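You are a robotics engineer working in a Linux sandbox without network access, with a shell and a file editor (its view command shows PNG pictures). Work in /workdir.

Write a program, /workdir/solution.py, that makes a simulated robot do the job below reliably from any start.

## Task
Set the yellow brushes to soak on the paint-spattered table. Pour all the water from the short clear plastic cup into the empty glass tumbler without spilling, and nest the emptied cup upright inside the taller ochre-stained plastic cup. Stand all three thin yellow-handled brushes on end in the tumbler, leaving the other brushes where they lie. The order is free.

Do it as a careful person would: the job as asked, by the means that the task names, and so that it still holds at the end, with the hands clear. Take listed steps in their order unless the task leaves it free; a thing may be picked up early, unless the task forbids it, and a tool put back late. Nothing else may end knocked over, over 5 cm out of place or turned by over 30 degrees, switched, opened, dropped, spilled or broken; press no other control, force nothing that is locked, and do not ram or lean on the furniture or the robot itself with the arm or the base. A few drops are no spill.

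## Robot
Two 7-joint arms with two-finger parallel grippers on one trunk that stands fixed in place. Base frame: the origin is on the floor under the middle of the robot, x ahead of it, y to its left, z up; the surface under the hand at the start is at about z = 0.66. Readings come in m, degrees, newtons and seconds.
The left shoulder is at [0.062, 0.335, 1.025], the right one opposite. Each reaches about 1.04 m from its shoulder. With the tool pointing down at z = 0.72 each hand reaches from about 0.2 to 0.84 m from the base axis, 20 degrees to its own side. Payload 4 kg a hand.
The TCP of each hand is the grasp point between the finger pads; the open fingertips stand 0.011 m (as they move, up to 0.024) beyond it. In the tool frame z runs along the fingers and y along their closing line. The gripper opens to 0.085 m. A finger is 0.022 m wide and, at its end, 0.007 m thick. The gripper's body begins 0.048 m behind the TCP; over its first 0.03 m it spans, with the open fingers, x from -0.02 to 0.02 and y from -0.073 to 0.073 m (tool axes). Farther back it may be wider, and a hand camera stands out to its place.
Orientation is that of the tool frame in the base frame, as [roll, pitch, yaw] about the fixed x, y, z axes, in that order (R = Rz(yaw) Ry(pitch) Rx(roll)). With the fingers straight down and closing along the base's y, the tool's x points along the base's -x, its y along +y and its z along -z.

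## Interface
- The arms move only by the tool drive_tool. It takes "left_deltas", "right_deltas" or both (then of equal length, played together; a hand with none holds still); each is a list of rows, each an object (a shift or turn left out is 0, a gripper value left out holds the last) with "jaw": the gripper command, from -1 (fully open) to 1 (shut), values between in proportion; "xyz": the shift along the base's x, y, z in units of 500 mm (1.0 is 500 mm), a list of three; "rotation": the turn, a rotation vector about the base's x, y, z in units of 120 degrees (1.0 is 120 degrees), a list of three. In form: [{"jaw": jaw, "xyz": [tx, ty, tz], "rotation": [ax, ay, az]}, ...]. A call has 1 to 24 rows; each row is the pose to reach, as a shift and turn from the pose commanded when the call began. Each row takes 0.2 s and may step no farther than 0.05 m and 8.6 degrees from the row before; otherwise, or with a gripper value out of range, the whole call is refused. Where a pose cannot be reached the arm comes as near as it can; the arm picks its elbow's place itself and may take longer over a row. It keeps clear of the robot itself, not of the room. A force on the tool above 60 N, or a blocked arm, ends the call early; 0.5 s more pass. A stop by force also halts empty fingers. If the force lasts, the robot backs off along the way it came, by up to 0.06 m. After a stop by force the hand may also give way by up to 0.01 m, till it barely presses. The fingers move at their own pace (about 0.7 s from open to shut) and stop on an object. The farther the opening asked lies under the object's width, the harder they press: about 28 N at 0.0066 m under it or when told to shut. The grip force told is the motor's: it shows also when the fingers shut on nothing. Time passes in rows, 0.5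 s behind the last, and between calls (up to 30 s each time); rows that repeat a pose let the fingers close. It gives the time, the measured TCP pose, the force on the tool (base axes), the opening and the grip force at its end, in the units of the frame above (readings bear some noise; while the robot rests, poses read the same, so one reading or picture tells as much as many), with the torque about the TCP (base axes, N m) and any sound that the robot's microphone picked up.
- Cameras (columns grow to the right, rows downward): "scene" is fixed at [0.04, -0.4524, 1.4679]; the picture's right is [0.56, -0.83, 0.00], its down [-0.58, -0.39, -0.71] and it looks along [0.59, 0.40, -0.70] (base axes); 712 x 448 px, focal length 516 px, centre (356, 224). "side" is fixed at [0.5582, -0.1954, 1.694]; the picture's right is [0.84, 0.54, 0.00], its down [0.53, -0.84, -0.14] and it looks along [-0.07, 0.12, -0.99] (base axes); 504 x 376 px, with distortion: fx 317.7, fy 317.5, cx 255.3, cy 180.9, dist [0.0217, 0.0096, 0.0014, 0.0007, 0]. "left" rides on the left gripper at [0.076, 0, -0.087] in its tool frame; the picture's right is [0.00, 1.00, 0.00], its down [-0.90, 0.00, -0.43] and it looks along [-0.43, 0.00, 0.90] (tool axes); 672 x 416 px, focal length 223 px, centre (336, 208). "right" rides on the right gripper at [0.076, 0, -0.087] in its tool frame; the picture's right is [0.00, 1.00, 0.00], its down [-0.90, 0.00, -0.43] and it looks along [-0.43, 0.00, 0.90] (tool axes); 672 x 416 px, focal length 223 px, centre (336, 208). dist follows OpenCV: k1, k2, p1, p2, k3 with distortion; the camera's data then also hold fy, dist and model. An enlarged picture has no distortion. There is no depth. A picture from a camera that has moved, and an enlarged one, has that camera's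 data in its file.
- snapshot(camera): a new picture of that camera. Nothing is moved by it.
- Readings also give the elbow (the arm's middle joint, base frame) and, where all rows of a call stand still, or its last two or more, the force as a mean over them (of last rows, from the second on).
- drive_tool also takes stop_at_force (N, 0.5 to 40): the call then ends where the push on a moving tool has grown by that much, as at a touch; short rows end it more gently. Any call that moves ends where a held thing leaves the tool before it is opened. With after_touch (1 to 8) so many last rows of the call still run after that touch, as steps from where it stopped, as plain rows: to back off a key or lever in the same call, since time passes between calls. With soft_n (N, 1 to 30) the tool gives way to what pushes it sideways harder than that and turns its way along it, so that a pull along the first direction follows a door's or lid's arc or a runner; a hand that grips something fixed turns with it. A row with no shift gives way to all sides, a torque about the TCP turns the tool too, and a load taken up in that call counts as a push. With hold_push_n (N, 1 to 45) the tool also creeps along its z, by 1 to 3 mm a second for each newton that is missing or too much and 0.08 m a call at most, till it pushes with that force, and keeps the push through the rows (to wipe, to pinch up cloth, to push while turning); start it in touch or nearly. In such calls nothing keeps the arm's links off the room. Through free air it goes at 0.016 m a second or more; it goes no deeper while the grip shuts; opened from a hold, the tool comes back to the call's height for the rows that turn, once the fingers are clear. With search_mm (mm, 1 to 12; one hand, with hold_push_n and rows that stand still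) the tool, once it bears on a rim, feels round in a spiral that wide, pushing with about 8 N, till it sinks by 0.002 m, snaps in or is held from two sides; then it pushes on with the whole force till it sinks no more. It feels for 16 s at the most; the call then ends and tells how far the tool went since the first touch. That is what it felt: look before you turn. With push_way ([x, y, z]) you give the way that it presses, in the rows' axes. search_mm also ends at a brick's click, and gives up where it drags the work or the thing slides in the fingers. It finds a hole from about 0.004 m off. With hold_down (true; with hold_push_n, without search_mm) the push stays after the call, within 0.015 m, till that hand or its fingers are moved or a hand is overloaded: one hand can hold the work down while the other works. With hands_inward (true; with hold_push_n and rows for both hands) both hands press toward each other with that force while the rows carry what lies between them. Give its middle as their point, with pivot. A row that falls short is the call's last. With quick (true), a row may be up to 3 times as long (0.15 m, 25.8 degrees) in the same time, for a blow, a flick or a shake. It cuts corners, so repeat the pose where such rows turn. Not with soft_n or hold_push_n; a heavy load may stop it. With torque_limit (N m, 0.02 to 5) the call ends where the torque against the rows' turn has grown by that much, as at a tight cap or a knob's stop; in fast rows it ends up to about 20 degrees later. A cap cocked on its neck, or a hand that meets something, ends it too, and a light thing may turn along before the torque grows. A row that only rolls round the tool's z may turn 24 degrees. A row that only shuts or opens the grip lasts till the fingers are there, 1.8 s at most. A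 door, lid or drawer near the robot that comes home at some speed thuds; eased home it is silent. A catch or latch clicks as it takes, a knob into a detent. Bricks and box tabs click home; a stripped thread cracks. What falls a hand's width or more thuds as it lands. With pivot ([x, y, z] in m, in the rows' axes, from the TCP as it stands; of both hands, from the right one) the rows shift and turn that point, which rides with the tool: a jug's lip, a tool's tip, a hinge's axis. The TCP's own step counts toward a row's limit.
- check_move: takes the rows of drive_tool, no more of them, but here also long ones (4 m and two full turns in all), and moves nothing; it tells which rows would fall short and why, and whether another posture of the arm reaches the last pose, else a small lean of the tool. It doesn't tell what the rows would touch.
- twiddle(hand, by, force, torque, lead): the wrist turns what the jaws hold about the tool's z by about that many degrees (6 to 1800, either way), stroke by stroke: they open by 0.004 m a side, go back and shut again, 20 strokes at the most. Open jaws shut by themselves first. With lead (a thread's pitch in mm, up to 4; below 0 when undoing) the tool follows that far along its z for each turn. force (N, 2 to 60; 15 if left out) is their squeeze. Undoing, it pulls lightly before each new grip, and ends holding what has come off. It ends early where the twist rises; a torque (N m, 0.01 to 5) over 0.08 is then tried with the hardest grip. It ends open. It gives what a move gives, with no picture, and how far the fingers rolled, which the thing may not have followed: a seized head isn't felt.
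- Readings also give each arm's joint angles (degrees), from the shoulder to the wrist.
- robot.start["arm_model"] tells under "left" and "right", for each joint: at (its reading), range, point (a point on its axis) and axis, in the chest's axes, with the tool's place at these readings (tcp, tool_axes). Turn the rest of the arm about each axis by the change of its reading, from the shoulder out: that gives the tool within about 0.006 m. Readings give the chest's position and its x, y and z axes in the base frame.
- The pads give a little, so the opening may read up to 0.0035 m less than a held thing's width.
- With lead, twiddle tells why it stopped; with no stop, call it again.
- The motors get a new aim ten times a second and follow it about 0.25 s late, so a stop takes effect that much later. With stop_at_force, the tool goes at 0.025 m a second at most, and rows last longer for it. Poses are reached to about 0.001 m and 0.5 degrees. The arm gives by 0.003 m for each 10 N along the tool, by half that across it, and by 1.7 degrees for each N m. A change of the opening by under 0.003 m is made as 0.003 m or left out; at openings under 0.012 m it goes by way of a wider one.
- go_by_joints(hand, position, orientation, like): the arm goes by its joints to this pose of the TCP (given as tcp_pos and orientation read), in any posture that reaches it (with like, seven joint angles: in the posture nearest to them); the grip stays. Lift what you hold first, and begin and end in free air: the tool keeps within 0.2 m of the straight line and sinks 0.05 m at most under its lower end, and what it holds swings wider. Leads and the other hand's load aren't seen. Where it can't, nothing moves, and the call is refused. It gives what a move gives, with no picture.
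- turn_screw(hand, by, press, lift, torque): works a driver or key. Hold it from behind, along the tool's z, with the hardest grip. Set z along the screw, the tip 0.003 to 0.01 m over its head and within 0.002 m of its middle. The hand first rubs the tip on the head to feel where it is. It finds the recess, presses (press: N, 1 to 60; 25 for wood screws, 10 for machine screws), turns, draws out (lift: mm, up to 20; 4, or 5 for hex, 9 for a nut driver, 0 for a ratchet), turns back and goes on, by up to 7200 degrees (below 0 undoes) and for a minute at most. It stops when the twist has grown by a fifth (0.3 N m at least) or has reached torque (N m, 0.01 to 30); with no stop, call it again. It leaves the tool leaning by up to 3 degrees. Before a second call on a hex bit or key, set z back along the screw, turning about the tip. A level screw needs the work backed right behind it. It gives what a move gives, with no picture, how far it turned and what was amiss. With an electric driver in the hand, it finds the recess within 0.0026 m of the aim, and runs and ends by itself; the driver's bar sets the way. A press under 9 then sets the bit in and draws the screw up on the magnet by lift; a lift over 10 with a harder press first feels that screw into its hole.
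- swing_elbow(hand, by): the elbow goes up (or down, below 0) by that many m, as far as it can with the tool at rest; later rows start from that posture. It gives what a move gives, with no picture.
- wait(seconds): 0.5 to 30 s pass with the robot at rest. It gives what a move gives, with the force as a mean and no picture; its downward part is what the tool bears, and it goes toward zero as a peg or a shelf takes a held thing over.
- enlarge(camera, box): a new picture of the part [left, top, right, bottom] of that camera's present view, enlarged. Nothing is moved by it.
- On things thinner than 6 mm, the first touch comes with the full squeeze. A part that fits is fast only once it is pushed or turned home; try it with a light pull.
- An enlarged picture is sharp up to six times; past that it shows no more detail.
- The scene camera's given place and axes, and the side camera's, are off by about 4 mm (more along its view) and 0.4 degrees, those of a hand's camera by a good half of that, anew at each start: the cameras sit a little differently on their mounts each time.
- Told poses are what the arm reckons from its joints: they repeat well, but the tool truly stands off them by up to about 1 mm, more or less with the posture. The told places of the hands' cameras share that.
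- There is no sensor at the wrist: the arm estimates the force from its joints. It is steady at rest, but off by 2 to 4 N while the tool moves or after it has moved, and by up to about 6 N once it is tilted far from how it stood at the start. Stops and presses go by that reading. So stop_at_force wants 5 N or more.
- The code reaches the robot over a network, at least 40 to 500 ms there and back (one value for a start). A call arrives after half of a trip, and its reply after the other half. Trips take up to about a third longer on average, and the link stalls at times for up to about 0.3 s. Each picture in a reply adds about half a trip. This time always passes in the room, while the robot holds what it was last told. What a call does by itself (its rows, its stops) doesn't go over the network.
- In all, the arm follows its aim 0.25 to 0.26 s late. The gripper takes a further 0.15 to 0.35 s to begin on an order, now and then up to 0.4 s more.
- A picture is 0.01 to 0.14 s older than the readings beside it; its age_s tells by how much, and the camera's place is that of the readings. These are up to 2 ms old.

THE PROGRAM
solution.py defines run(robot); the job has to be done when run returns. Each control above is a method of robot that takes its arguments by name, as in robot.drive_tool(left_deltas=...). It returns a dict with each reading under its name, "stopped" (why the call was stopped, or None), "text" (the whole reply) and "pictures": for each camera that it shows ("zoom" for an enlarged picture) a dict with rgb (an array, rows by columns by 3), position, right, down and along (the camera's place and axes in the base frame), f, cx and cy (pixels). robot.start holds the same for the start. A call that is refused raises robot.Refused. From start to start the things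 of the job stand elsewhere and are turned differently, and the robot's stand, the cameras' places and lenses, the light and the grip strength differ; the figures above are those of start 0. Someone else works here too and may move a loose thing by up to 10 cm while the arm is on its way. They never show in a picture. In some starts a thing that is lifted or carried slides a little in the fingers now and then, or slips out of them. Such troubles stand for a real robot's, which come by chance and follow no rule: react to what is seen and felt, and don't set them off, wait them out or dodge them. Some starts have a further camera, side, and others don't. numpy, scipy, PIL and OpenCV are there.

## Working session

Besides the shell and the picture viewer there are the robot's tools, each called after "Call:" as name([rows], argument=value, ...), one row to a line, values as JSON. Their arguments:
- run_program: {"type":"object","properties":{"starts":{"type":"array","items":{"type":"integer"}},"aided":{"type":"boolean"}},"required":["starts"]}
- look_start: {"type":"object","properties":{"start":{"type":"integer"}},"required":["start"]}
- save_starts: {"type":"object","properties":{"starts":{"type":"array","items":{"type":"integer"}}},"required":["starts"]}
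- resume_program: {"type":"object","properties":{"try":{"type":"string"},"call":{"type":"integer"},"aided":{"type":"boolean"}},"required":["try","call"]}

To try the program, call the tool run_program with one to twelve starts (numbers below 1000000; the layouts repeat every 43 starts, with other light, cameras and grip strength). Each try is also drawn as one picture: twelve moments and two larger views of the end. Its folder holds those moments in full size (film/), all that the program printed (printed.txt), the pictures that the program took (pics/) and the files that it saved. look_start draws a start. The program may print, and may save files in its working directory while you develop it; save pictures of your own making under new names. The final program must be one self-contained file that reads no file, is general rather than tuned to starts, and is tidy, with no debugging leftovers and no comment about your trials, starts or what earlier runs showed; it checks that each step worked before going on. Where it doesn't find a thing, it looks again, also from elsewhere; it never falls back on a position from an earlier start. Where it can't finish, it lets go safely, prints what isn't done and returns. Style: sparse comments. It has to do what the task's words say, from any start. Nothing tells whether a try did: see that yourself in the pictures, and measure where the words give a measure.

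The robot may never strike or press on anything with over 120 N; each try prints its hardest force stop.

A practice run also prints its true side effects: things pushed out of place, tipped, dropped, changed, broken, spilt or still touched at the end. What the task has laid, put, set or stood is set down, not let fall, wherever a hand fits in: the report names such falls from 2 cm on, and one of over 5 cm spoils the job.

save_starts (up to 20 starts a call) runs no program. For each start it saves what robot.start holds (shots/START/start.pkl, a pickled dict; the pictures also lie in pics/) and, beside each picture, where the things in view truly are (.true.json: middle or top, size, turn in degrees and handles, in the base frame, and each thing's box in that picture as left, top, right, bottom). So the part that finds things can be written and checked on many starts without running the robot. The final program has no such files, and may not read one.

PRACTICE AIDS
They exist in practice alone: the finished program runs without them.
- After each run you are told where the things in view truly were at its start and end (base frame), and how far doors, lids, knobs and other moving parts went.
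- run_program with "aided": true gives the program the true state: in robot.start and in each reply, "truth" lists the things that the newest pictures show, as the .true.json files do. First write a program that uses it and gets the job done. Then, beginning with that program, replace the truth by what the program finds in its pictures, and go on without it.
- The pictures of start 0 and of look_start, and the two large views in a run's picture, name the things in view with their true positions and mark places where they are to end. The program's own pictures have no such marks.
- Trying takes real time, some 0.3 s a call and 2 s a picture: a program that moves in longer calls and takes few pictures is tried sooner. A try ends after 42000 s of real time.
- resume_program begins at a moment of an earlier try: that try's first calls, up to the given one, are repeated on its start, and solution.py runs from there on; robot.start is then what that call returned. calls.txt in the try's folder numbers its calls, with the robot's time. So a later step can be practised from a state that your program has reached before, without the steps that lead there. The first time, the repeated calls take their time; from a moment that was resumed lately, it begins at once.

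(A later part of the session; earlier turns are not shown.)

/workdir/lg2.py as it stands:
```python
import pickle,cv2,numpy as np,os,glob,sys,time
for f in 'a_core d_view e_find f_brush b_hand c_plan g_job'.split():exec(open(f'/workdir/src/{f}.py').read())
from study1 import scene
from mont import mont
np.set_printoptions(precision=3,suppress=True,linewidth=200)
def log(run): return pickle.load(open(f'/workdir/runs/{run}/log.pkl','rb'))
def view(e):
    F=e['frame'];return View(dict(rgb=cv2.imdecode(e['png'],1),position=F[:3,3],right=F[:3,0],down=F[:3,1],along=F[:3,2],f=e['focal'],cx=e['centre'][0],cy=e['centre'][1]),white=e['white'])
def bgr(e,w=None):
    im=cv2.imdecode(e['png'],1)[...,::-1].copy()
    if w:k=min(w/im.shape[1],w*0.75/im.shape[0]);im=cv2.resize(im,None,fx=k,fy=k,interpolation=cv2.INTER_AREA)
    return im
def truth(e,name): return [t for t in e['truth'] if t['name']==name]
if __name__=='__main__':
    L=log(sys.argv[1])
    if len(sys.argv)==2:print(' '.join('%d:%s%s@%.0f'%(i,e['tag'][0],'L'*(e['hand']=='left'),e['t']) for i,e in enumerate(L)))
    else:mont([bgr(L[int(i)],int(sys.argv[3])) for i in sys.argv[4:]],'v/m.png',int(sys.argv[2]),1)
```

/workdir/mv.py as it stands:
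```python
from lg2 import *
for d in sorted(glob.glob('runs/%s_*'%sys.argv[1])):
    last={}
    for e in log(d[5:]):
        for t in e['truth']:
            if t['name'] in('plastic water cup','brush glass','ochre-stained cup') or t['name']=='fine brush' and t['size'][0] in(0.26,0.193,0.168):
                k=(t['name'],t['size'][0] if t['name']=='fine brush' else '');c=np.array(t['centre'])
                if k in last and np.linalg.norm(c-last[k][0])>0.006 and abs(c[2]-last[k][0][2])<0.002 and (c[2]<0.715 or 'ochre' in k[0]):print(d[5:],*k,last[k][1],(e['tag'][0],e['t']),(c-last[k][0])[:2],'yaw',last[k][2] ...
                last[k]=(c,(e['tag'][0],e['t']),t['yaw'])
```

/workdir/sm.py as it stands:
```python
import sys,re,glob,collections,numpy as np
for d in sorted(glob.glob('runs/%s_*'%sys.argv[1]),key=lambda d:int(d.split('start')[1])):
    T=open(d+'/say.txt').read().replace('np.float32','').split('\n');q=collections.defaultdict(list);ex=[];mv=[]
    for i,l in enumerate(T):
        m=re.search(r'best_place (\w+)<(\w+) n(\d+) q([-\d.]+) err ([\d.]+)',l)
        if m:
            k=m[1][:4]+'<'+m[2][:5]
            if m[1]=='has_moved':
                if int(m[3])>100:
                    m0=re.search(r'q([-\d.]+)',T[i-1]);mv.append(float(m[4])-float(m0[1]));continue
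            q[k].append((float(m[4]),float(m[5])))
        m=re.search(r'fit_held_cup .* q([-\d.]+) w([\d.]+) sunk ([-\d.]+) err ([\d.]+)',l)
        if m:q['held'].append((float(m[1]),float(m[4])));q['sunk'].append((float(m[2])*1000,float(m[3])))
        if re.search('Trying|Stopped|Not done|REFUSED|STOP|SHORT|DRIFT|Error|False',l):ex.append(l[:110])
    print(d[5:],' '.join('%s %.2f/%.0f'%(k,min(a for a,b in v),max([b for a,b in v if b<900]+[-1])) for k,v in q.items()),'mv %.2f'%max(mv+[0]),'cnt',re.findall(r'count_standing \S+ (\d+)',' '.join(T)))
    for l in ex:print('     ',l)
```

```bash
cd /workdir; python3 sm.py 020 | cut -c1-260; python3 mv.py 020; grep -vE "has_moved|viewpoints" runs/020_start32/say.txt | cut -c1-150 | sed -n 4,70p
```

```text
020_start0 loca<prepa 0.59/2 loca<pick_ 0.59/1 pick<empty 0.54/1 has_<pick_ 1.24/2 held 0.39/3 sunk 8.10/2 has_<bring 1.18/2 has_<nest 0.52/2 sees<do_cu 0.65/3 has_<surve 0.98/2 has_<stand 0.96/2 mv 0.00 cnt ['3']
      223 REFUSED go_by_joints it found no way there; nothing moved
020_start12 loca<prepa 0.49/2 loca<pick_ 0.52/0 pick<empty 0.36/3 has_<pick_ 1.26/3 held 0.40/4 sunk 8.00/-0 has_<bring 1.16/3 has_<nest 0.40/2 sees<do_cu 0.63/5 has_<surve 0.76/4 has_<stand 0.82/3 mv 0.00 cnt ['3']
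      278 confirm 0.192 0.125 False
      280 Trying again: a brush isn't where it was
020_start28 loca<prepa 0.61/2 loca<pick_ 0.59/2 pick<empty 0.57/3 has_<pick_ 0.67/4 held 0.37/10 sunk 6.70/20 has_<bring 0.89/3 has_<nest 0.64/3 sees<do_cu 0.65/4 has_<surve 0.79/4 has_<stand 0.27/4 mv 0.20 cnt ['3']
      137 Trying again: the cup has slipped
      231 DRIFT 0.0010999999999999899
      284 STOP drive_tool stopped in row 7 (left hand): the held thing left the tool; the commanded pose is now the 
      290 Trying again: stopped in row 7 (left hand): the held thing left the tool; the commanded pose is now the me
020_start32 loca<prepa 0.58/2 loca<pick_ 0.48/1 pick<empty 0.10/8 has_<pick_ 0.44/6 held 0.34/16 sunk 8.30/23 has_<bring 0.89/3 has_<nest 0.53/1 sees<do_cu 0.65/3 has_<surve 0.87/3 has_<stand 0.46/3 mv 0.09 cnt []
      190 Trying again: the cup has slipped
      230 Trying again: the cup or the tumbler isn't where it was
      314 Trying again: the cup has slipped
      626 REFUSED go_by_joints it found no way there; nothing moved
      643 Trying again: no way for the arm
      656 Trying again: no way for the arm
      665 Trying again: no way for the arm
      675 Trying again: no way for the arm
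      685 Stopped: no way for the arm
      685 Not done: standing the brushes
020_start12 fine brush 0.193 ('confirm_brush', 275.3) ('confirm_brush', 278.3) [0.049 0.052] yaw -135.0 -135.0
020_start28 fine brush 0.193 ('confirm_brush', 280.7) ('has_moved', 292.8) [0.003 0.006] yaw -107.0 -106.0
020_start32 plastic water cup  ('has_moved', 224.1) ('pick_cup', 227.8) [ 0.033 -0.05 ] yaw 84.0 83.0
78 best_place locate<prepare n19965 q0.73 err 1.9
82 best_place locate<pick_cup n19975 q0.58 err 0.6
100 begin left ['pick_cup'] 683 cost -0.97 (min -1.08) [20, 47, -20, 102, 66, 52, 58] 3.2s
100 best_place pick_cup<empty_and_nest n25 q0.64 err 0.9
104 best_place pick_cup<empty_and_nest n25 q0.56 err 0.6
109 fit_held_cup check_cup<pick_cup q0.42 w0.0092 sunk -1.0 err 2.6
111 fit_held_cup check_cup<pick_cup q0.43 w0.0092 sunk -0.6 err 1.5
115 fit_held_cup check_cup<pick_cup q0.44 w0.0092 sunk -0.6 err 0.4
120 fit_held_cup check_cup<bring_cup_over q0.50 w0.0089 sunk -1.0 err 0.3
126 fit_held_cup check_cup<pour q0.45 w0.0089 sunk -0.6 err 1.8
129 fit_held_cup check_cup<pour q0.41 w0.0089 sunk -0.1 err 0.9
133 fit_held_cup check_cup<pour q0.46 w0.0089 sunk -0.6 err 0.6
137 fit_held_cup check_cup<pour q0.49 w0.0089 sunk -0.6 err 2.3
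145 fit_held_cup check_cup<nest q0.50 w0.0089 sunk -0.8 err 1.4
162 begin left ['nest'] 15 cost -2.19 (min -2.19) [8, 47, -46, 114, 118, 73, 48] 3.1s
162 fit_held_cup check_cup<nest q0.34 w0.0089 sunk 21.7 err 11.2
179 begin left ['put_back'] 1 cost 0.00 (min 0.00) [6, 58, -24, 63, 33, 94, 30] 2.8s
190 Trying again: the cup has slipped
198 best_place locate<pick_cup n19975 q0.53 err 0.5
224 begin left ['pick_cup'] 652 cost -1.02 (min -1.21) [22, 51, -18, 89, 56, 62, 58] 3.3s
224 best_place pick_cup<empty_and_nest n25 q0.64 err 0.7
228 best_place pick_cup<empty_and_nest n25 q0.10 err 7.7
230 Trying again: the cup or the tumbler isn't where it was
238 best_place locate<pick_cup n19975 q0.53 err 0.4
254 begin left ['pick_cup'] 1216 cost -0.89 (min -1.21) [23, 44, -15, 108, 78, 38, 66] 5.2s
254 best_place pick_cup<empty_and_nest n25 q0.57 err 0.4
259 best_place pick_cup<empty_and_nest n25 q0.51 err 0.4
264 fit_held_cup check_cup<pick_cup q0.45 w0.0089 sunk -1.5 err 1.0
267 fit_held_cup check_cup<pick_cup q0.46 w0.0089 sunk -1.3 err 1.4
270 fit_held_cup check_cup<pick_cup q0.48 w0.0089 sunk -1.1 err 1.1
270 fit_held_cup check_cup<nest q0.48 w0.0089 sunk -0.8 err 1.2
292 begin left ['nest'] 15 cost -2.19 (min -2.19) [16, 42, -32, 114, 116, 64, 44] 2.1s
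292 fit_held_cup check_cup<nest q0.37 w0.0089 sunk 23.3 err 15.9
306 begin left ['put_back'] 1 cost 0.00 (min 0.00) [11, 41, -31, 107, 77, 48, 74] 1.5s
314 Trying again: the cup has slipped
323 best_place locate<pick_cup n19975 q0.48 err 1.0
342 begin left ['pick_cup'] 1198 cost -0.87 (min -1.21) [25, 44, -14, 106, 75, 38, 68] 5.3s
342 best_place pick_cup<empty_and_nest n25 q0.61 err 0.4
345 best_place pick_cup<empty_and_nest n25 q0.48 err 0.4
350 fit_held_cup check_cup<pick_cup q0.47 w0.0083 sunk -0.8 err 0.4
353 fit_held_cup check_cup<pick_cup q0.44 w0.0083 sunk -0.8 err 0.3
356 fit_held_cup check_cup<pick_cup q0.49 w0.0083 sunk -0.7 err 0.9
356 fit_held_cup check_cup<nest q0.48 w0.0083 sunk -0.5 err 0.6
372 begin left ['nest'] 15 cost -2.19 (min -2.19) [10, 45, -42, 114, 117, 71, 47] 2.3s
372 fit_held_cup check_cup<nest q0.40 w0.0083 sunk 1.4 err 4.8
377 fit_held_cup check_cup<nest q0.39 w0.0083 sunk 0.3 err 2.8
379 fit_held_cup check_cup<nest q0.44 w0.0083 sunk 0.1 err 2.6
390 best_place sees_nested<do_cup n6875 q0.65 err 2.8
393 find_brushes survey<next_brush [((0.192), 0.7), ((0.259), 0.5), ((0.167), 1.1)]
431 begin left ['pick_brush'] 70 cost -39.50 (min -39.50) [14, 39, -19, 113, 23, 31, -140] 0.6s
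431 confirm 0.259 0.170 -0.8
434 confirm 0.259 0.170 -0.0
453 begin left ['stand_brush'] 170 cost -1.33 (min -1.33) [80, 59, 56, 104, 31, 62, -123] 1.8s
476 find_brushes survey<next_brush [((0.167), 2.1), ((0.192), 1.6), ((0.243), 128.0)]
501 begin left ['pick_brush'] 49 cost -30.37 (min -30.37) [27, 43, 1, 100, -1, 38, -116] 0.5s
501 confirm 0.192 0.125 0.3
504 confirm 0.192 0.125 -1.4
529 begin left ['stand_brush'] 92 cost -0.28 (min -0.79) [75, 55, 37, 110, 50, 62, -140] 2.1s
556 find_brushes survey<next_brush [((0.209), 24.1), ((0.167), 1.2), ((0.265), 57.6)]
577 begin left ['pick_brush'] 24 cost -26.42 (min -26.42) [32, 46, 11, 91, -11, 43, -98] 0.5s
577 confirm 0.167 0.125 -0.5
580 confirm 0.167 0.125 -0.1
609 begin left ['stand_brush'] 67 cost -0.10 (min -0.53) [65, 52, 17, 115, -120, -74, 11] 7.1s
626 REFUSED go_by_joints it found no way there; nothing moved
643 find_brushes survey<next_brush [((0.211), 25.0), ((0.201), 38.9), ((0.147), 26.6)]
643 Trying again: no way for the arm
656 find_brushes survey<next_brush [((0.184), 32.8), ((0.211), 25.2), ((0.223), 34.3)]
```

```bash
cd /workdir && ls && wc -l src/*.py && cat dev.sh && cat src/g_job.py
```

```text
__pycache__
bd.py
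dbg.py
dev.sh
ed.py
ev.py
geo.py
kin.py
lg.py
lg2.py
mk.sh
mock.py
mont.py
mv.py
ov.py
pics
runs
shots
show.py
sim.py
sm.py
solution.py
src
start0
study1.py
study2.py
study3.py
t1.py
t10.py
t11.py
t12.py
t13.py
t14.py
t15.py
t16.py
t17.py
t18.py
t19.py
t2.py
t20.py
t21.py
t22.py
t23.py
t24.py
t25.py
t26.py
t3.py
t4.py
t5.py
t6.py
t7.py
t8.py
t9.py
tab.py
v
  231 src/a_core.py
  201 src/b_hand.py
   68 src/c_plan.py
  162 src/d_view.py
   35 src/devlib.py
   77 src/e_find.py
  104 src/f_brush.py
  440 src/g_job.py
   63 src/x1.py
  181 src/x2.py
   10 src/x3.py
   69 src/z_dev.py
 1641 total
#!/bin/bash
cd /workdir; ./mk.sh a_core.py d_view.py e_find.py f_brush.py b_hand.py c_plan.py g_job.py "$@"


# ---------------------------------------------------------------- the job

SIZES = {"cup": CUP, "tumbler": GLASS, "ochre cup": OCHRE}
RATERS = {"cup": (rim_rater, 0.36), "tumbler": (tumbler_rater, 0.7), "ochre cup": (rim_rater, 0.36)}
BRUSHES = 3
CUP_OPENING, BRUSH_OPENING = 0.024, 0.02
# Camera places and their targets, in the table's frame.
OVERHEAD = [(0.17, -0.15, 1.11), (0.25, -0.1, 1.05), (0.1, -0.2, 1.05)], (0.18, -0.15, TABLE_Z)
ASLANT = [(0.08, -0.14, 0.98), (0.2, 0.03, 0.98), (0.12, -0.24, 1.0)], (0.32, -0.18, 0.7)
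TOPS = [(0.24, -0.15, 1.15), (0.2, -0.08, 1.1), (0.18, -0.22, 1.1)], (0.33, -0.15, 0.8)
SHELF = [(0.18, -0.27, 1.08), (0.13, -0.29, 1.05), (0.24, -0.25, 1.05)], (0.21, -0.4, 0.8)


class Job:
    """The right hand does the work, and the left one watches it from the front of the table."""

    def __init__(self, robot):
        self.robot = robot
        self.hand, self.watcher = Hand(robot, "right"), Hand(robot, "left")
        self.table = None
        self.places = {}  # feet of the vessels that stand
        self.standing = []  # (way, length) of the brushes in the tumbler
        self.held = None  # the tool's pose in the frame of what it holds
        self.pinched = None  # that pose as the cup was taken
        self.trail = []  # tool poses on the way that the held thing came
        self.sunk = 0.0
        self.poured = self.nested = self.soaking = False

    # ------------------------------------------------------------ seeing

    def at(self, *points):
        return carry(self.table, np.array(points, float))

    def block(self, xs, ys, zs):
        return self.at(*itertools.product(xs, ys, zs))

    def across(self, degrees):
        """Angles in the base frame, from angles to the table's front edge."""
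        return np.arctan2(self.table[1, 0], self.table[0, 0]) + np.radians(degrees)

    def obstacles(self, ignored=None):
        return (furniture(self.table) + trunk(self.robot.start) + self.watcher.body()
                + [vessel(place, SIZES[name]) for name, place in self.places.items() if name != ignored]
                + [rod(*leaning(self.places["tumbler"], *brush), 0.012) for brush in self.standing])

    def viewpoints(self, eyes, target):
        """Takes the hand's camera to each of the places that it can reach."""
        for eye in eyes:
            try:
                self.hand.gaze(self.at(eye), [0], self.at(target)[0], self.obstacles())
            except Failed:
                continue
            yield

    def find_table(self):
        hands = self.watcher, self.hand
        views = [hand.plain for hand in hands]
        for shift in ((0, 0, 0.1), (-0.1, 0, 0), (0.2, 0, 0), None):
            table = find_table(views)
            if table is not None:
                self.table = trim_table(views, table)
                return
            if shift is not None:
                for hand in hands:
                    hand.move(shifted(hand.pose, shift))
                views = [View(self.robot.snapshot(camera=hand.name)["pictures"][hand.name]) for hand in hands]
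        raise Failed("the table wasn't found")

    def post_watcher(self):
        target = self.at((0.31, -0.17, 0.8))[0]
        shoulders = [np.linalg.norm(hand.arm.points[1] - target) for hand in (self.hand, self.watcher)]
        if shoulders[0] > shoulders[1] + 0.12:
            self.hand, self.watcher = self.watcher, self.hand
        best = -110 if self.watcher.name == "left" else -20
        angles = np.array(list(itertools.product(range(best - 20, best + 21, 10), range(45, 66, 5))))
        eyes = np.array([target - 0.6 * aim(self.across(a), np.radians(b))[:, 2] for a, b in angles])
        costs = 0.02 * np.abs(angles[:, 0] - best) + 0.08 * angles[:, 1]
        self.watcher.gaze(eyes, costs, target, furniture(self.table) + trunk(self.robot.start) + self.hand.body())
        self.robot.wait(seconds=1)

    def settle_cameras(self):
        """Looks at the spatter from several sides, to learn each camera's true mount and colour cast."""
        hand = self.hand
        top = self.block((0, 0.38), (-0.33, 0), [TABLE_Z])
        views, cameras = [self.watcher.look(top), self.watcher.plain, hand.plain], [0, 0, 1]
        for places in (ASLANT, OVERHEAD):
            for _ in itertools.islice(self.viewpoints(*places), 1):
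                views.append(hand.look(top, 2))
        route = hand.route(hand.q - np.eye(7)[6] * np.copysign(2.6, hand.q[6]), self.obstacles())
        if route is not None and hand.travel(route):
            views.append(hand.look(top, 2))
        cameras += [1] * (len(views) - len(cameras))
        mounts = calibrate(views, cameras, self.table)
        if mounts is None:
            raise Failed("the table's spatter wasn't seen")
        for view, camera in zip(views, cameras):
            view.frame = view.frame @ mounts[camera]
        self.table = trim_table(views[3:], self.table)
        patch = grid(self.table, np.arange(0.02, 0.28, 0.002), np.arange(-0.28, -0.02, 0.002), TABLE_Z)
        for each, mount, view in zip((self.watcher, hand), mounts, (views[0], views[-1])):
            each.mount, each.white = mount, view.sample(view.rgb, patch)[view.sees(patch)].mean(0)

    def raters(self, name, near, reach, hands):
        size = SIZES[name]
        span = np.vstack([near + circle(reach + size[1], 12) + z * UP for z in (0, size[2])])
        return [RATERS[name][0](hand.look(span, 4 if hand is self.watcher else 2), near, size) for hand in hands]

    def vacant(self, name, places):
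        """Those of the places at which no other vessel stands."""
        for other, place in self.places.items():
            if other != name:
                places = places[np.linalg.norm(places - place, axis=1) > 0.06]
        return places

    def locate(self, name):
        shelved = name == "ochre cup"
        near = self.at((0.21, -0.4, OCHRE_RIM_Z - OCHRE[2]) if shelved else (0.3, -0.18, TABLE_Z))[0]
        hands = [self.hand] if shelved else [self.hand, self.watcher]
        for _ in self.viewpoints(*(SHELF if shelved else ASLANT)):
            place, rating = best_place(self.raters(name, near, 0.13, hands), self.vacant(name, around(near, 0.15)))
            if rating > RATERS[name][1]:
                self.places[name] = place
                return place
        raise Failed(f"the {name} wasn't found")

    def has_moved(self, name, hands):
        """Looks whether the vessel is plainly somewhere else by now, and notes where."""
        old = self.places[name]
        raters = self.raters(name, old, 0.1, hands)
        _, still = best_place(raters, around(old, 0.004))
        place, rating = best_place(raters, self.vacant(name, around(old, 0.11)))
        if rating > max(still + 0.12, RATERS[name][1]):
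            self.places[name] = place
        return self.places[name] is not old

    # ------------------------------------------------------------ holding

    def advance(self, poses, **settings):
        self.hand.move(poses, **settings)
        self.trail.extend(poses)

    def let_go(self):
        self.hand.grip(BRUSH_OPENING)
        self.hand.load, self.held, self.trail, self.sunk = NO_BALLS, None, [], 0.0

    def put_back(self):
        """Takes what the hand holds back the way it came, sets it down and draws away."""
        hand, back = self.hand, np.array(self.trail[::-1])
        if not self.trail:
            return
        if hand.opening > 0.0015:
            if np.abs(back[0] - hand.pose).max() > 0.1:
                hand.begin([(back, 0)], self.obstacles())
            down = shifted(back[-1], self.sunk * UP)
            hand.move([p for p in back if p[2, 3] > down[2, 3] + 0.005] + [shifted(down, 0.005 * UP)], step=0.015)
            hand.drive(down, step=0.005, stop_at_force=6)
        self.let_go()
        hand.move(shifted(hand.pose, -0.06 * hand.pose[:3, 2]), step=0.015)

    def persist(self, step, tries):
        for left in reversed(range(tries)):
            try:
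                return step()
            except Failed as failure:
                self.put_back()
                if not left:
                    raise
                print("Trying again:", failure)

    # ------------------------------------------------------------ the cup

    def cup_room(self, cups, held, obstacles):
        """Least clearance of the hand and the cup on each path of cup poses."""
        return np.minimum(swept(cups @ held, hand_balls(0.008), obstacles),
                          swept(cups, vessel_balls(CUP), obstacles) + 0.003).min(-1)

    def pours(self, held, starts):
        """Ways to pour from these cup poses on, as (tool path, cost, number of the start, way, yaw)."""
        obstacles = self.obstacles("cup")
        angles = np.array([(way, way + side) for way in self.across(range(0, 360, 15))
                           for side in np.radians(range(75, 286, 15))])
        tips = np.array([pouring(self.places["tumbler"], *pair, np.linspace(0, LAST_TILT, 9)) for pair in angles])
        free = self.cup_room(tips, held, obstacles)
        angles, tips, free = (values[free > 0.008] for values in (angles, tips, free))
        for number, start in enumerate(starts if len(tips) else []):
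            transits = np.array([line(start, cups[0], 5) for cups in tips])
            room = np.minimum(free, self.cup_room(transits, held, obstacles))
            turns = np.linalg.norm(gap(start, tips[:, 0])[1], axis=1)
            for k in np.nonzero((room > 0.003) & (turns < 2.8))[0]:
                path = np.concatenate([transits[k], tips[k, 1:]]) @ held
                yield path, 0.2 * turns[k] - 40 * min(room[k], 0.02), number, *angles[k]

    def lifts(self, foot):
        """Places that the cup's foot passes as it rises clear of the tumbler and the card."""
        rise = foot + 0.025 * UP
        ways = np.array([[*np.linspace(foot, rise, 4)[1:], *np.linspace(rise, foot + self.table[:3, :3] @ (x, y, 0.115), 4)[1:]]
                         for x, y in itertools.product((0, -0.02, 0.02), (0.03, 0.015, 0))])
        free = swept(pose(ways, np.eye(3)), vessel_balls(CUP), self.obstacles("cup")[1:]).min(1)
        return ways[np.argmax(np.minimum(free, 0.012))]

    def pick_cup(self):
        hand, foot = self.hand, self.locate("cup")
        obstacles = self.obstacles("cup")
        cups = pose(np.vstack([foot, self.lifts(foot)]), turn(UP, self.across(np.arange(0, 360, 7.5)))[:, None])
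        options = []
        for held in map(pinch, np.radians([-32, 32])):
            down = cups[:, :1] @ np.array([shifted(held, -back * held[:3, 2]) for back in (0.08, 0.046, 0)])
            up = cups[:, 1:] @ held
            free = np.minimum(swept(down, hand_balls(CUP_OPENING), obstacles).min(1), swept(up, hand_balls(0.008), obstacles).min(1))
            usable = np.nonzero(free > 0.004)[0]
            for path, cost, number, _, _ in self.pours(held, cups[usable, -1]):
                k = usable[number]
                options.append((np.concatenate([down[k], up[k], path]), cost - 40 * min(free[k], 0.02), held))
        hand.grip(CUP_OPENING)
        path, _, held = hand.begin(options, self.obstacles())
        for k in (1, 2):
            _, rating = best_place(self.raters("cup", foot, 0.01, [hand]), around(foot, 0.004))
            if rating < 0.25 or self.has_moved("tumbler", [self.watcher]) or hand.drive(path[k], step=0.015):
                hand.move(path[0])
                raise Failed("the cup or the tumbler isn't where it was")
        self.pinched = self.held = held
        self.trail = [path[2]]
        del self.places["cup"]
        hand.shut()
        self.check_cup()
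        for part in (path[3:6], path[6:9]):
            self.advance(part, step=0.012)
            self.check_cup()

    def check_cup(self):
        """Sees how the cup sits in the fingers. It may have slid a little, but mustn't hang by its bead."""
        hand = self.hand
        if hand.opening < 0.0015:
            raise Failed("the cup isn't in the fingers")
        rim = carry(hand.pose @ np.linalg.inv(self.pinched), circle(CUP[1] + 0.012, 12) + CUP[2] * UP)
        held, rating = fit_held_cup(hand.look(rim, 2), hand.pose, self.pinched)
        if rating > 0.33 and np.abs(held - self.held)[:3].dot([0.04, 0.04, 0.04, 1]).max() > 0.005:
            self.held = held
        hand.load = moved(np.linalg.inv(self.held), vessel_balls(CUP))
        self.sunk = max(0, fingertips(self.held) - fingertips(self.pinched)) if hand.opening > 0.0042 else PINCH_DEPTH - 0.005
        if self.sunk > (0.019 if self.poured else 0.013) or rating < 0.22:
            raise Failed("the cup has slipped")

    def bring_cup_over(self):
        hand = self.hand
        while True:
            options = list(self.pours(self.held, [hand.pose @ np.linalg.inv(self.held)]))
            path, _, _, way, yaw = hand.choose(options, self.obstacles())
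            self.advance(path[:5], step=0.015)
            self.check_cup()
            if not self.has_moved("tumbler", [self.watcher]):
                return pouring(self.places["tumbler"], way, yaw, np.linspace(0, LAST_TILT, 29))

    def pour(self):
        hand, cups, reached = self.hand, self.bring_cup_over(), 0
        try:
            for stage in range(7, len(cups), 7):
                hand.move(cups[reached + 1:stage + 1] @ self.held, spin=3)
                reached = stage
                self.check_cup()
            if (hand.pose @ np.linalg.inv(self.held))[2, 2] > np.cos(LAST_TILT - 0.2):
                raise Failed("the cup didn't tip far enough")
            self.robot.wait(seconds=1.5)
            self.poured = True
        finally:
            hand.move(cups[reached::-1] @ self.held)

    def nest(self):
        hand = self.hand
        self.check_cup()

        def way_in(yaw):
            return nesting(self.places["ochre cup"] + OCHRE[2] * UP, self.across(90), yaw, fingertips(self.held) - 0.0055)
        obstacles, options = self.obstacles("ochre cup"), []
        for yaw in np.radians(range(0, 360, 5)):
            cups = way_in(yaw)
            free = min(swept(cups @ self.held, hand_balls(0.006), obstacles).min(), swept(cups, vessel_balls(CUP), obstacles).min() + 0.004)
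            if free > 0:
                options.append((cups @ self.held, -200 * min(free, 0.02), yaw))
        _, _, yaw = hand.begin(options, self.obstacles())
        self.check_cup()
        if self.has_moved("ochre cup", [hand, self.watcher]):
            return self.nest()
        try:
            for part, step in ((slice(0, 3), 0.02), (slice(2, 5), 0.008), (slice(5, None), 0.008)):
                hand.move(way_in(yaw)[part] @ self.held, step=step, spin=3)
                if part.stop:
                    self.check_cup()
        except Failed:
            hand.move(way_in(yaw)[2::-1] @ self.held, step=0.015)
            raise
        self.let_go()
        clear = shifted(hand.pose, -0.04 * hand.pose[:3, 2])
        hand.move([clear, shifted(clear, 0.06 * self.table[:3, 1] - 0.02 * clear[:3, 2])], step=0.02)

    def sees_nested(self):
        """Whether the short cup's rim lies level, just inside the ochre cup's."""
        foot = self.places["ochre cup"]
        places = np.concatenate([around(foot + (OCHRE[2] - CUP[2] - below) * UP, 0.024) for below in np.arange(-0.004, 0.018, 0.002)])
        for _ in self.viewpoints(*SHELF):
            if best_place(self.raters("cup", places.mean(0), 0.03, [self.hand]), places)[1] > 0.4:
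                return True
        return False

    def empty_and_nest(self):
        self.pick_cup()
        if not self.poured:
            self.pour()
        self.nest()

    def do_cup(self):
        self.persist(self.empty_and_nest, 5)
        self.nested = self.sees_nested()

    # ------------------------------------------------------------ the brushes

    def survey(self):
        """The yellow brushes that two views show lying on the table. Notes when all stand in the tumbler."""
        top = self.block((-0.02, 0.4), (-0.33, 0.02), [TABLE_Z])
        views = []
        for _ in self.viewpoints(*OVERHEAD):
            self.has_moved("tumbler", [self.watcher])
            views += [self.watcher.look(top), self.hand.look(top)]
            lying = [(frame, length) for frame, length in find_brushes(views[-1], self.table)
                     if any(trace_handle(view, frame, HEAD, length)[1] > 0.45 for view in views[:-1])]
            self.soaking = not lying and self.sees_standing()
            if lying or self.soaking:
                return lying
        return []

    def sees_standing(self):
        tumbler = self.places["tumbler"]
        span = np.vstack([tumbler + circle(0.06, 8) + z * UP for z in (0.1, 0.16)])
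        return any(count_standing([self.watcher.look(span), self.hand.look(span)], tumbler) >= BRUSHES
                   for _ in self.viewpoints(*TOPS))

    def confirm_brush(self, frame, reach, end):
        """The brush's frame as the hand sees it from close above, or None if its handle doesn't end where it did."""
        view = self.hand.look(np.vstack([carry(frame, circle(0.02, 4) + (x, 0, 0)) for x in (reach, end)]), 2)
        way = np.sign(end - reach)
        frame, rating = trace_handle(view, frame, *sorted((reach - 0.03 * way, end - 0.005 * way)))
        return frame if rating > 0.55 and abs(handle_ends(view, frame, reach)[int(way > 0)] - end) < 0.015 else None

    def brush_grasps(self, lying):
        """Ways to take one of the brushes, as (tool path, cost, brush, grasp, reach, end of the handle in view)."""
        obstacles, fingers = self.obstacles()[1:], hand_balls(BRUSH_OPENING)
        for brush, slant, facing in itertools.product(lying, np.radians([0, -12, 12, -24]), (1, -1)):
            frame, length = brush
            others = [rod(*brush_ends(*other), BRUSH_RADIUS) for other in lying if other is not brush]
            end = length if facing > 0 else HEAD
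            for reach in np.arange(0.11, length - 0.015, 0.015):
                held = brush_grasp(reach, slant, facing)
                path = shifted(np.array([frame @ held] * 4), np.linspace(0.09 * UP, 0, 4))
                free = swept(path, fingers, obstacles).min()
                if abs(end - reach) < 0.097 and free > 0.002:
                    free = min(free, 0.012, swept(path, fingers, obstacles[:1] + others).min())
                    cost = 10 * abs(slant) + 30 * abs(reach - 0.128) - facing - 100 * free + 10 * (free < 0) - 150 * length
                    yield path, cost + 50 / (1 + len(self.stands(held))), brush, held, reach, end

    def pick_brush(self, lying):
        hand = self.hand
        if abs(hand.opening - BRUSH_OPENING) > 0.003:
            hand.grip(BRUSH_OPENING)
        path, _, (frame, length), held, reach, end = hand.begin(list(self.brush_grasps(lying)), self.obstacles())
        for height, settings in ((0.008, {"step": 0.02}), (-0.006, {"step": 0.005, "stop_at_force": 5})):
            frame = self.confirm_brush(frame, reach, end)
            if frame is None:
                hand.move(path[0])
                raise Failed("a brush isn't where it was")
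            hand.drive(shifted(frame @ held, height * UP), **settings)
        self.held, self.trail = held, [hand.pose]
        hand.load = moved(np.linalg.inv(held), rod_balls([0, 0, 0], [length, 0, 0], 0.008, 12))
        hand.shut()
        self.check_brush()
        self.advance(shifted(hand.pose, 0.09 * UP)[None], step=0.02)
        self.check_brush()
        return length

    def check_brush(self):
        if not 0.0025 < self.hand.opening < 0.0075:
            raise Failed("the fingers don't hold one brush")

    def stands(self, held):
        """Ways to stand the brush in the tumbler and to draw away from it, as (tool path, cost, way)."""
        ways = [way for way in self.across(range(-120, 121, 10))
                if all(abs(way - taken) > np.radians(28) for taken, _ in self.standing)]
        angles = np.array(list(itertools.product(ways, np.radians([14, 22]), np.radians(range(-60, 61, 20)))))
        paths = np.array([standing(self.places["tumbler"], *row) for row in angles]) @ held
        paths = np.concatenate([paths, shifted(paths[:, -1:], 0.01 * UP - 0.05 * paths[:, -1:, :3, 2])], 1)
        free = swept(paths, hand_balls(BRUSH_OPENING), self.obstacles()).min(1)
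        best = self.across(-10), np.radians(14 if self.standing else 22), 0
        costs = np.abs(angles - best) @ [1, 6, 1.5] - 100 * np.minimum(free, 0.015)
        return [(paths[k], costs[k], angles[k, 0]) for k in np.nonzero(free > 0.004)[0]]

    def stand_brush(self, length):
        hand = self.hand
        path, _, way = hand.begin(self.stands(self.held), self.obstacles())
        self.check_brush()
        if self.has_moved("tumbler", [self.watcher]):
            return self.stand_brush(length)
        stop = hand.drive(path[1:5], step=0.015)
        if stop and hand.opening > 0.0025:
            hand.move(path[0], step=0.015)
            raise Failed(stop)
        self.let_go()
        hand.move(shifted(hand.pose, path[5, :3, 3] - path[4, :3, 3]), step=0.015)
        self.standing.append((way, length))

    def next_brush(self):
        lying = self.survey()
        if lying:
            self.stand_brush(self.pick_brush(lying))
        return bool(lying)

    def do_brushes(self):
        for _ in range(2 * BRUSHES):
            if not self.persist(self.next_brush, 5):
                break

    def prepare(self):
        self.find_table()
        self.post_watcher()
        self.settle_cameras()
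        for name in ("ochre cup", "cup", "tumbler"):
            self.locate(name)


def run(robot):
    job = Job(robot)
    for step in (job.prepare, job.do_cup, job.do_brushes):
        try:
            step()
        except (Failed, robot.Refused) as failure:
            print("Stopped:", failure)
            if step == job.prepare or job.trail:
                break
    for done, part in ((job.poured, "pouring the water"), (job.nested, "nesting the cup"), (job.soaking, "standing the brushes")):
        print("Done:" if done else "Not done:", part)
```

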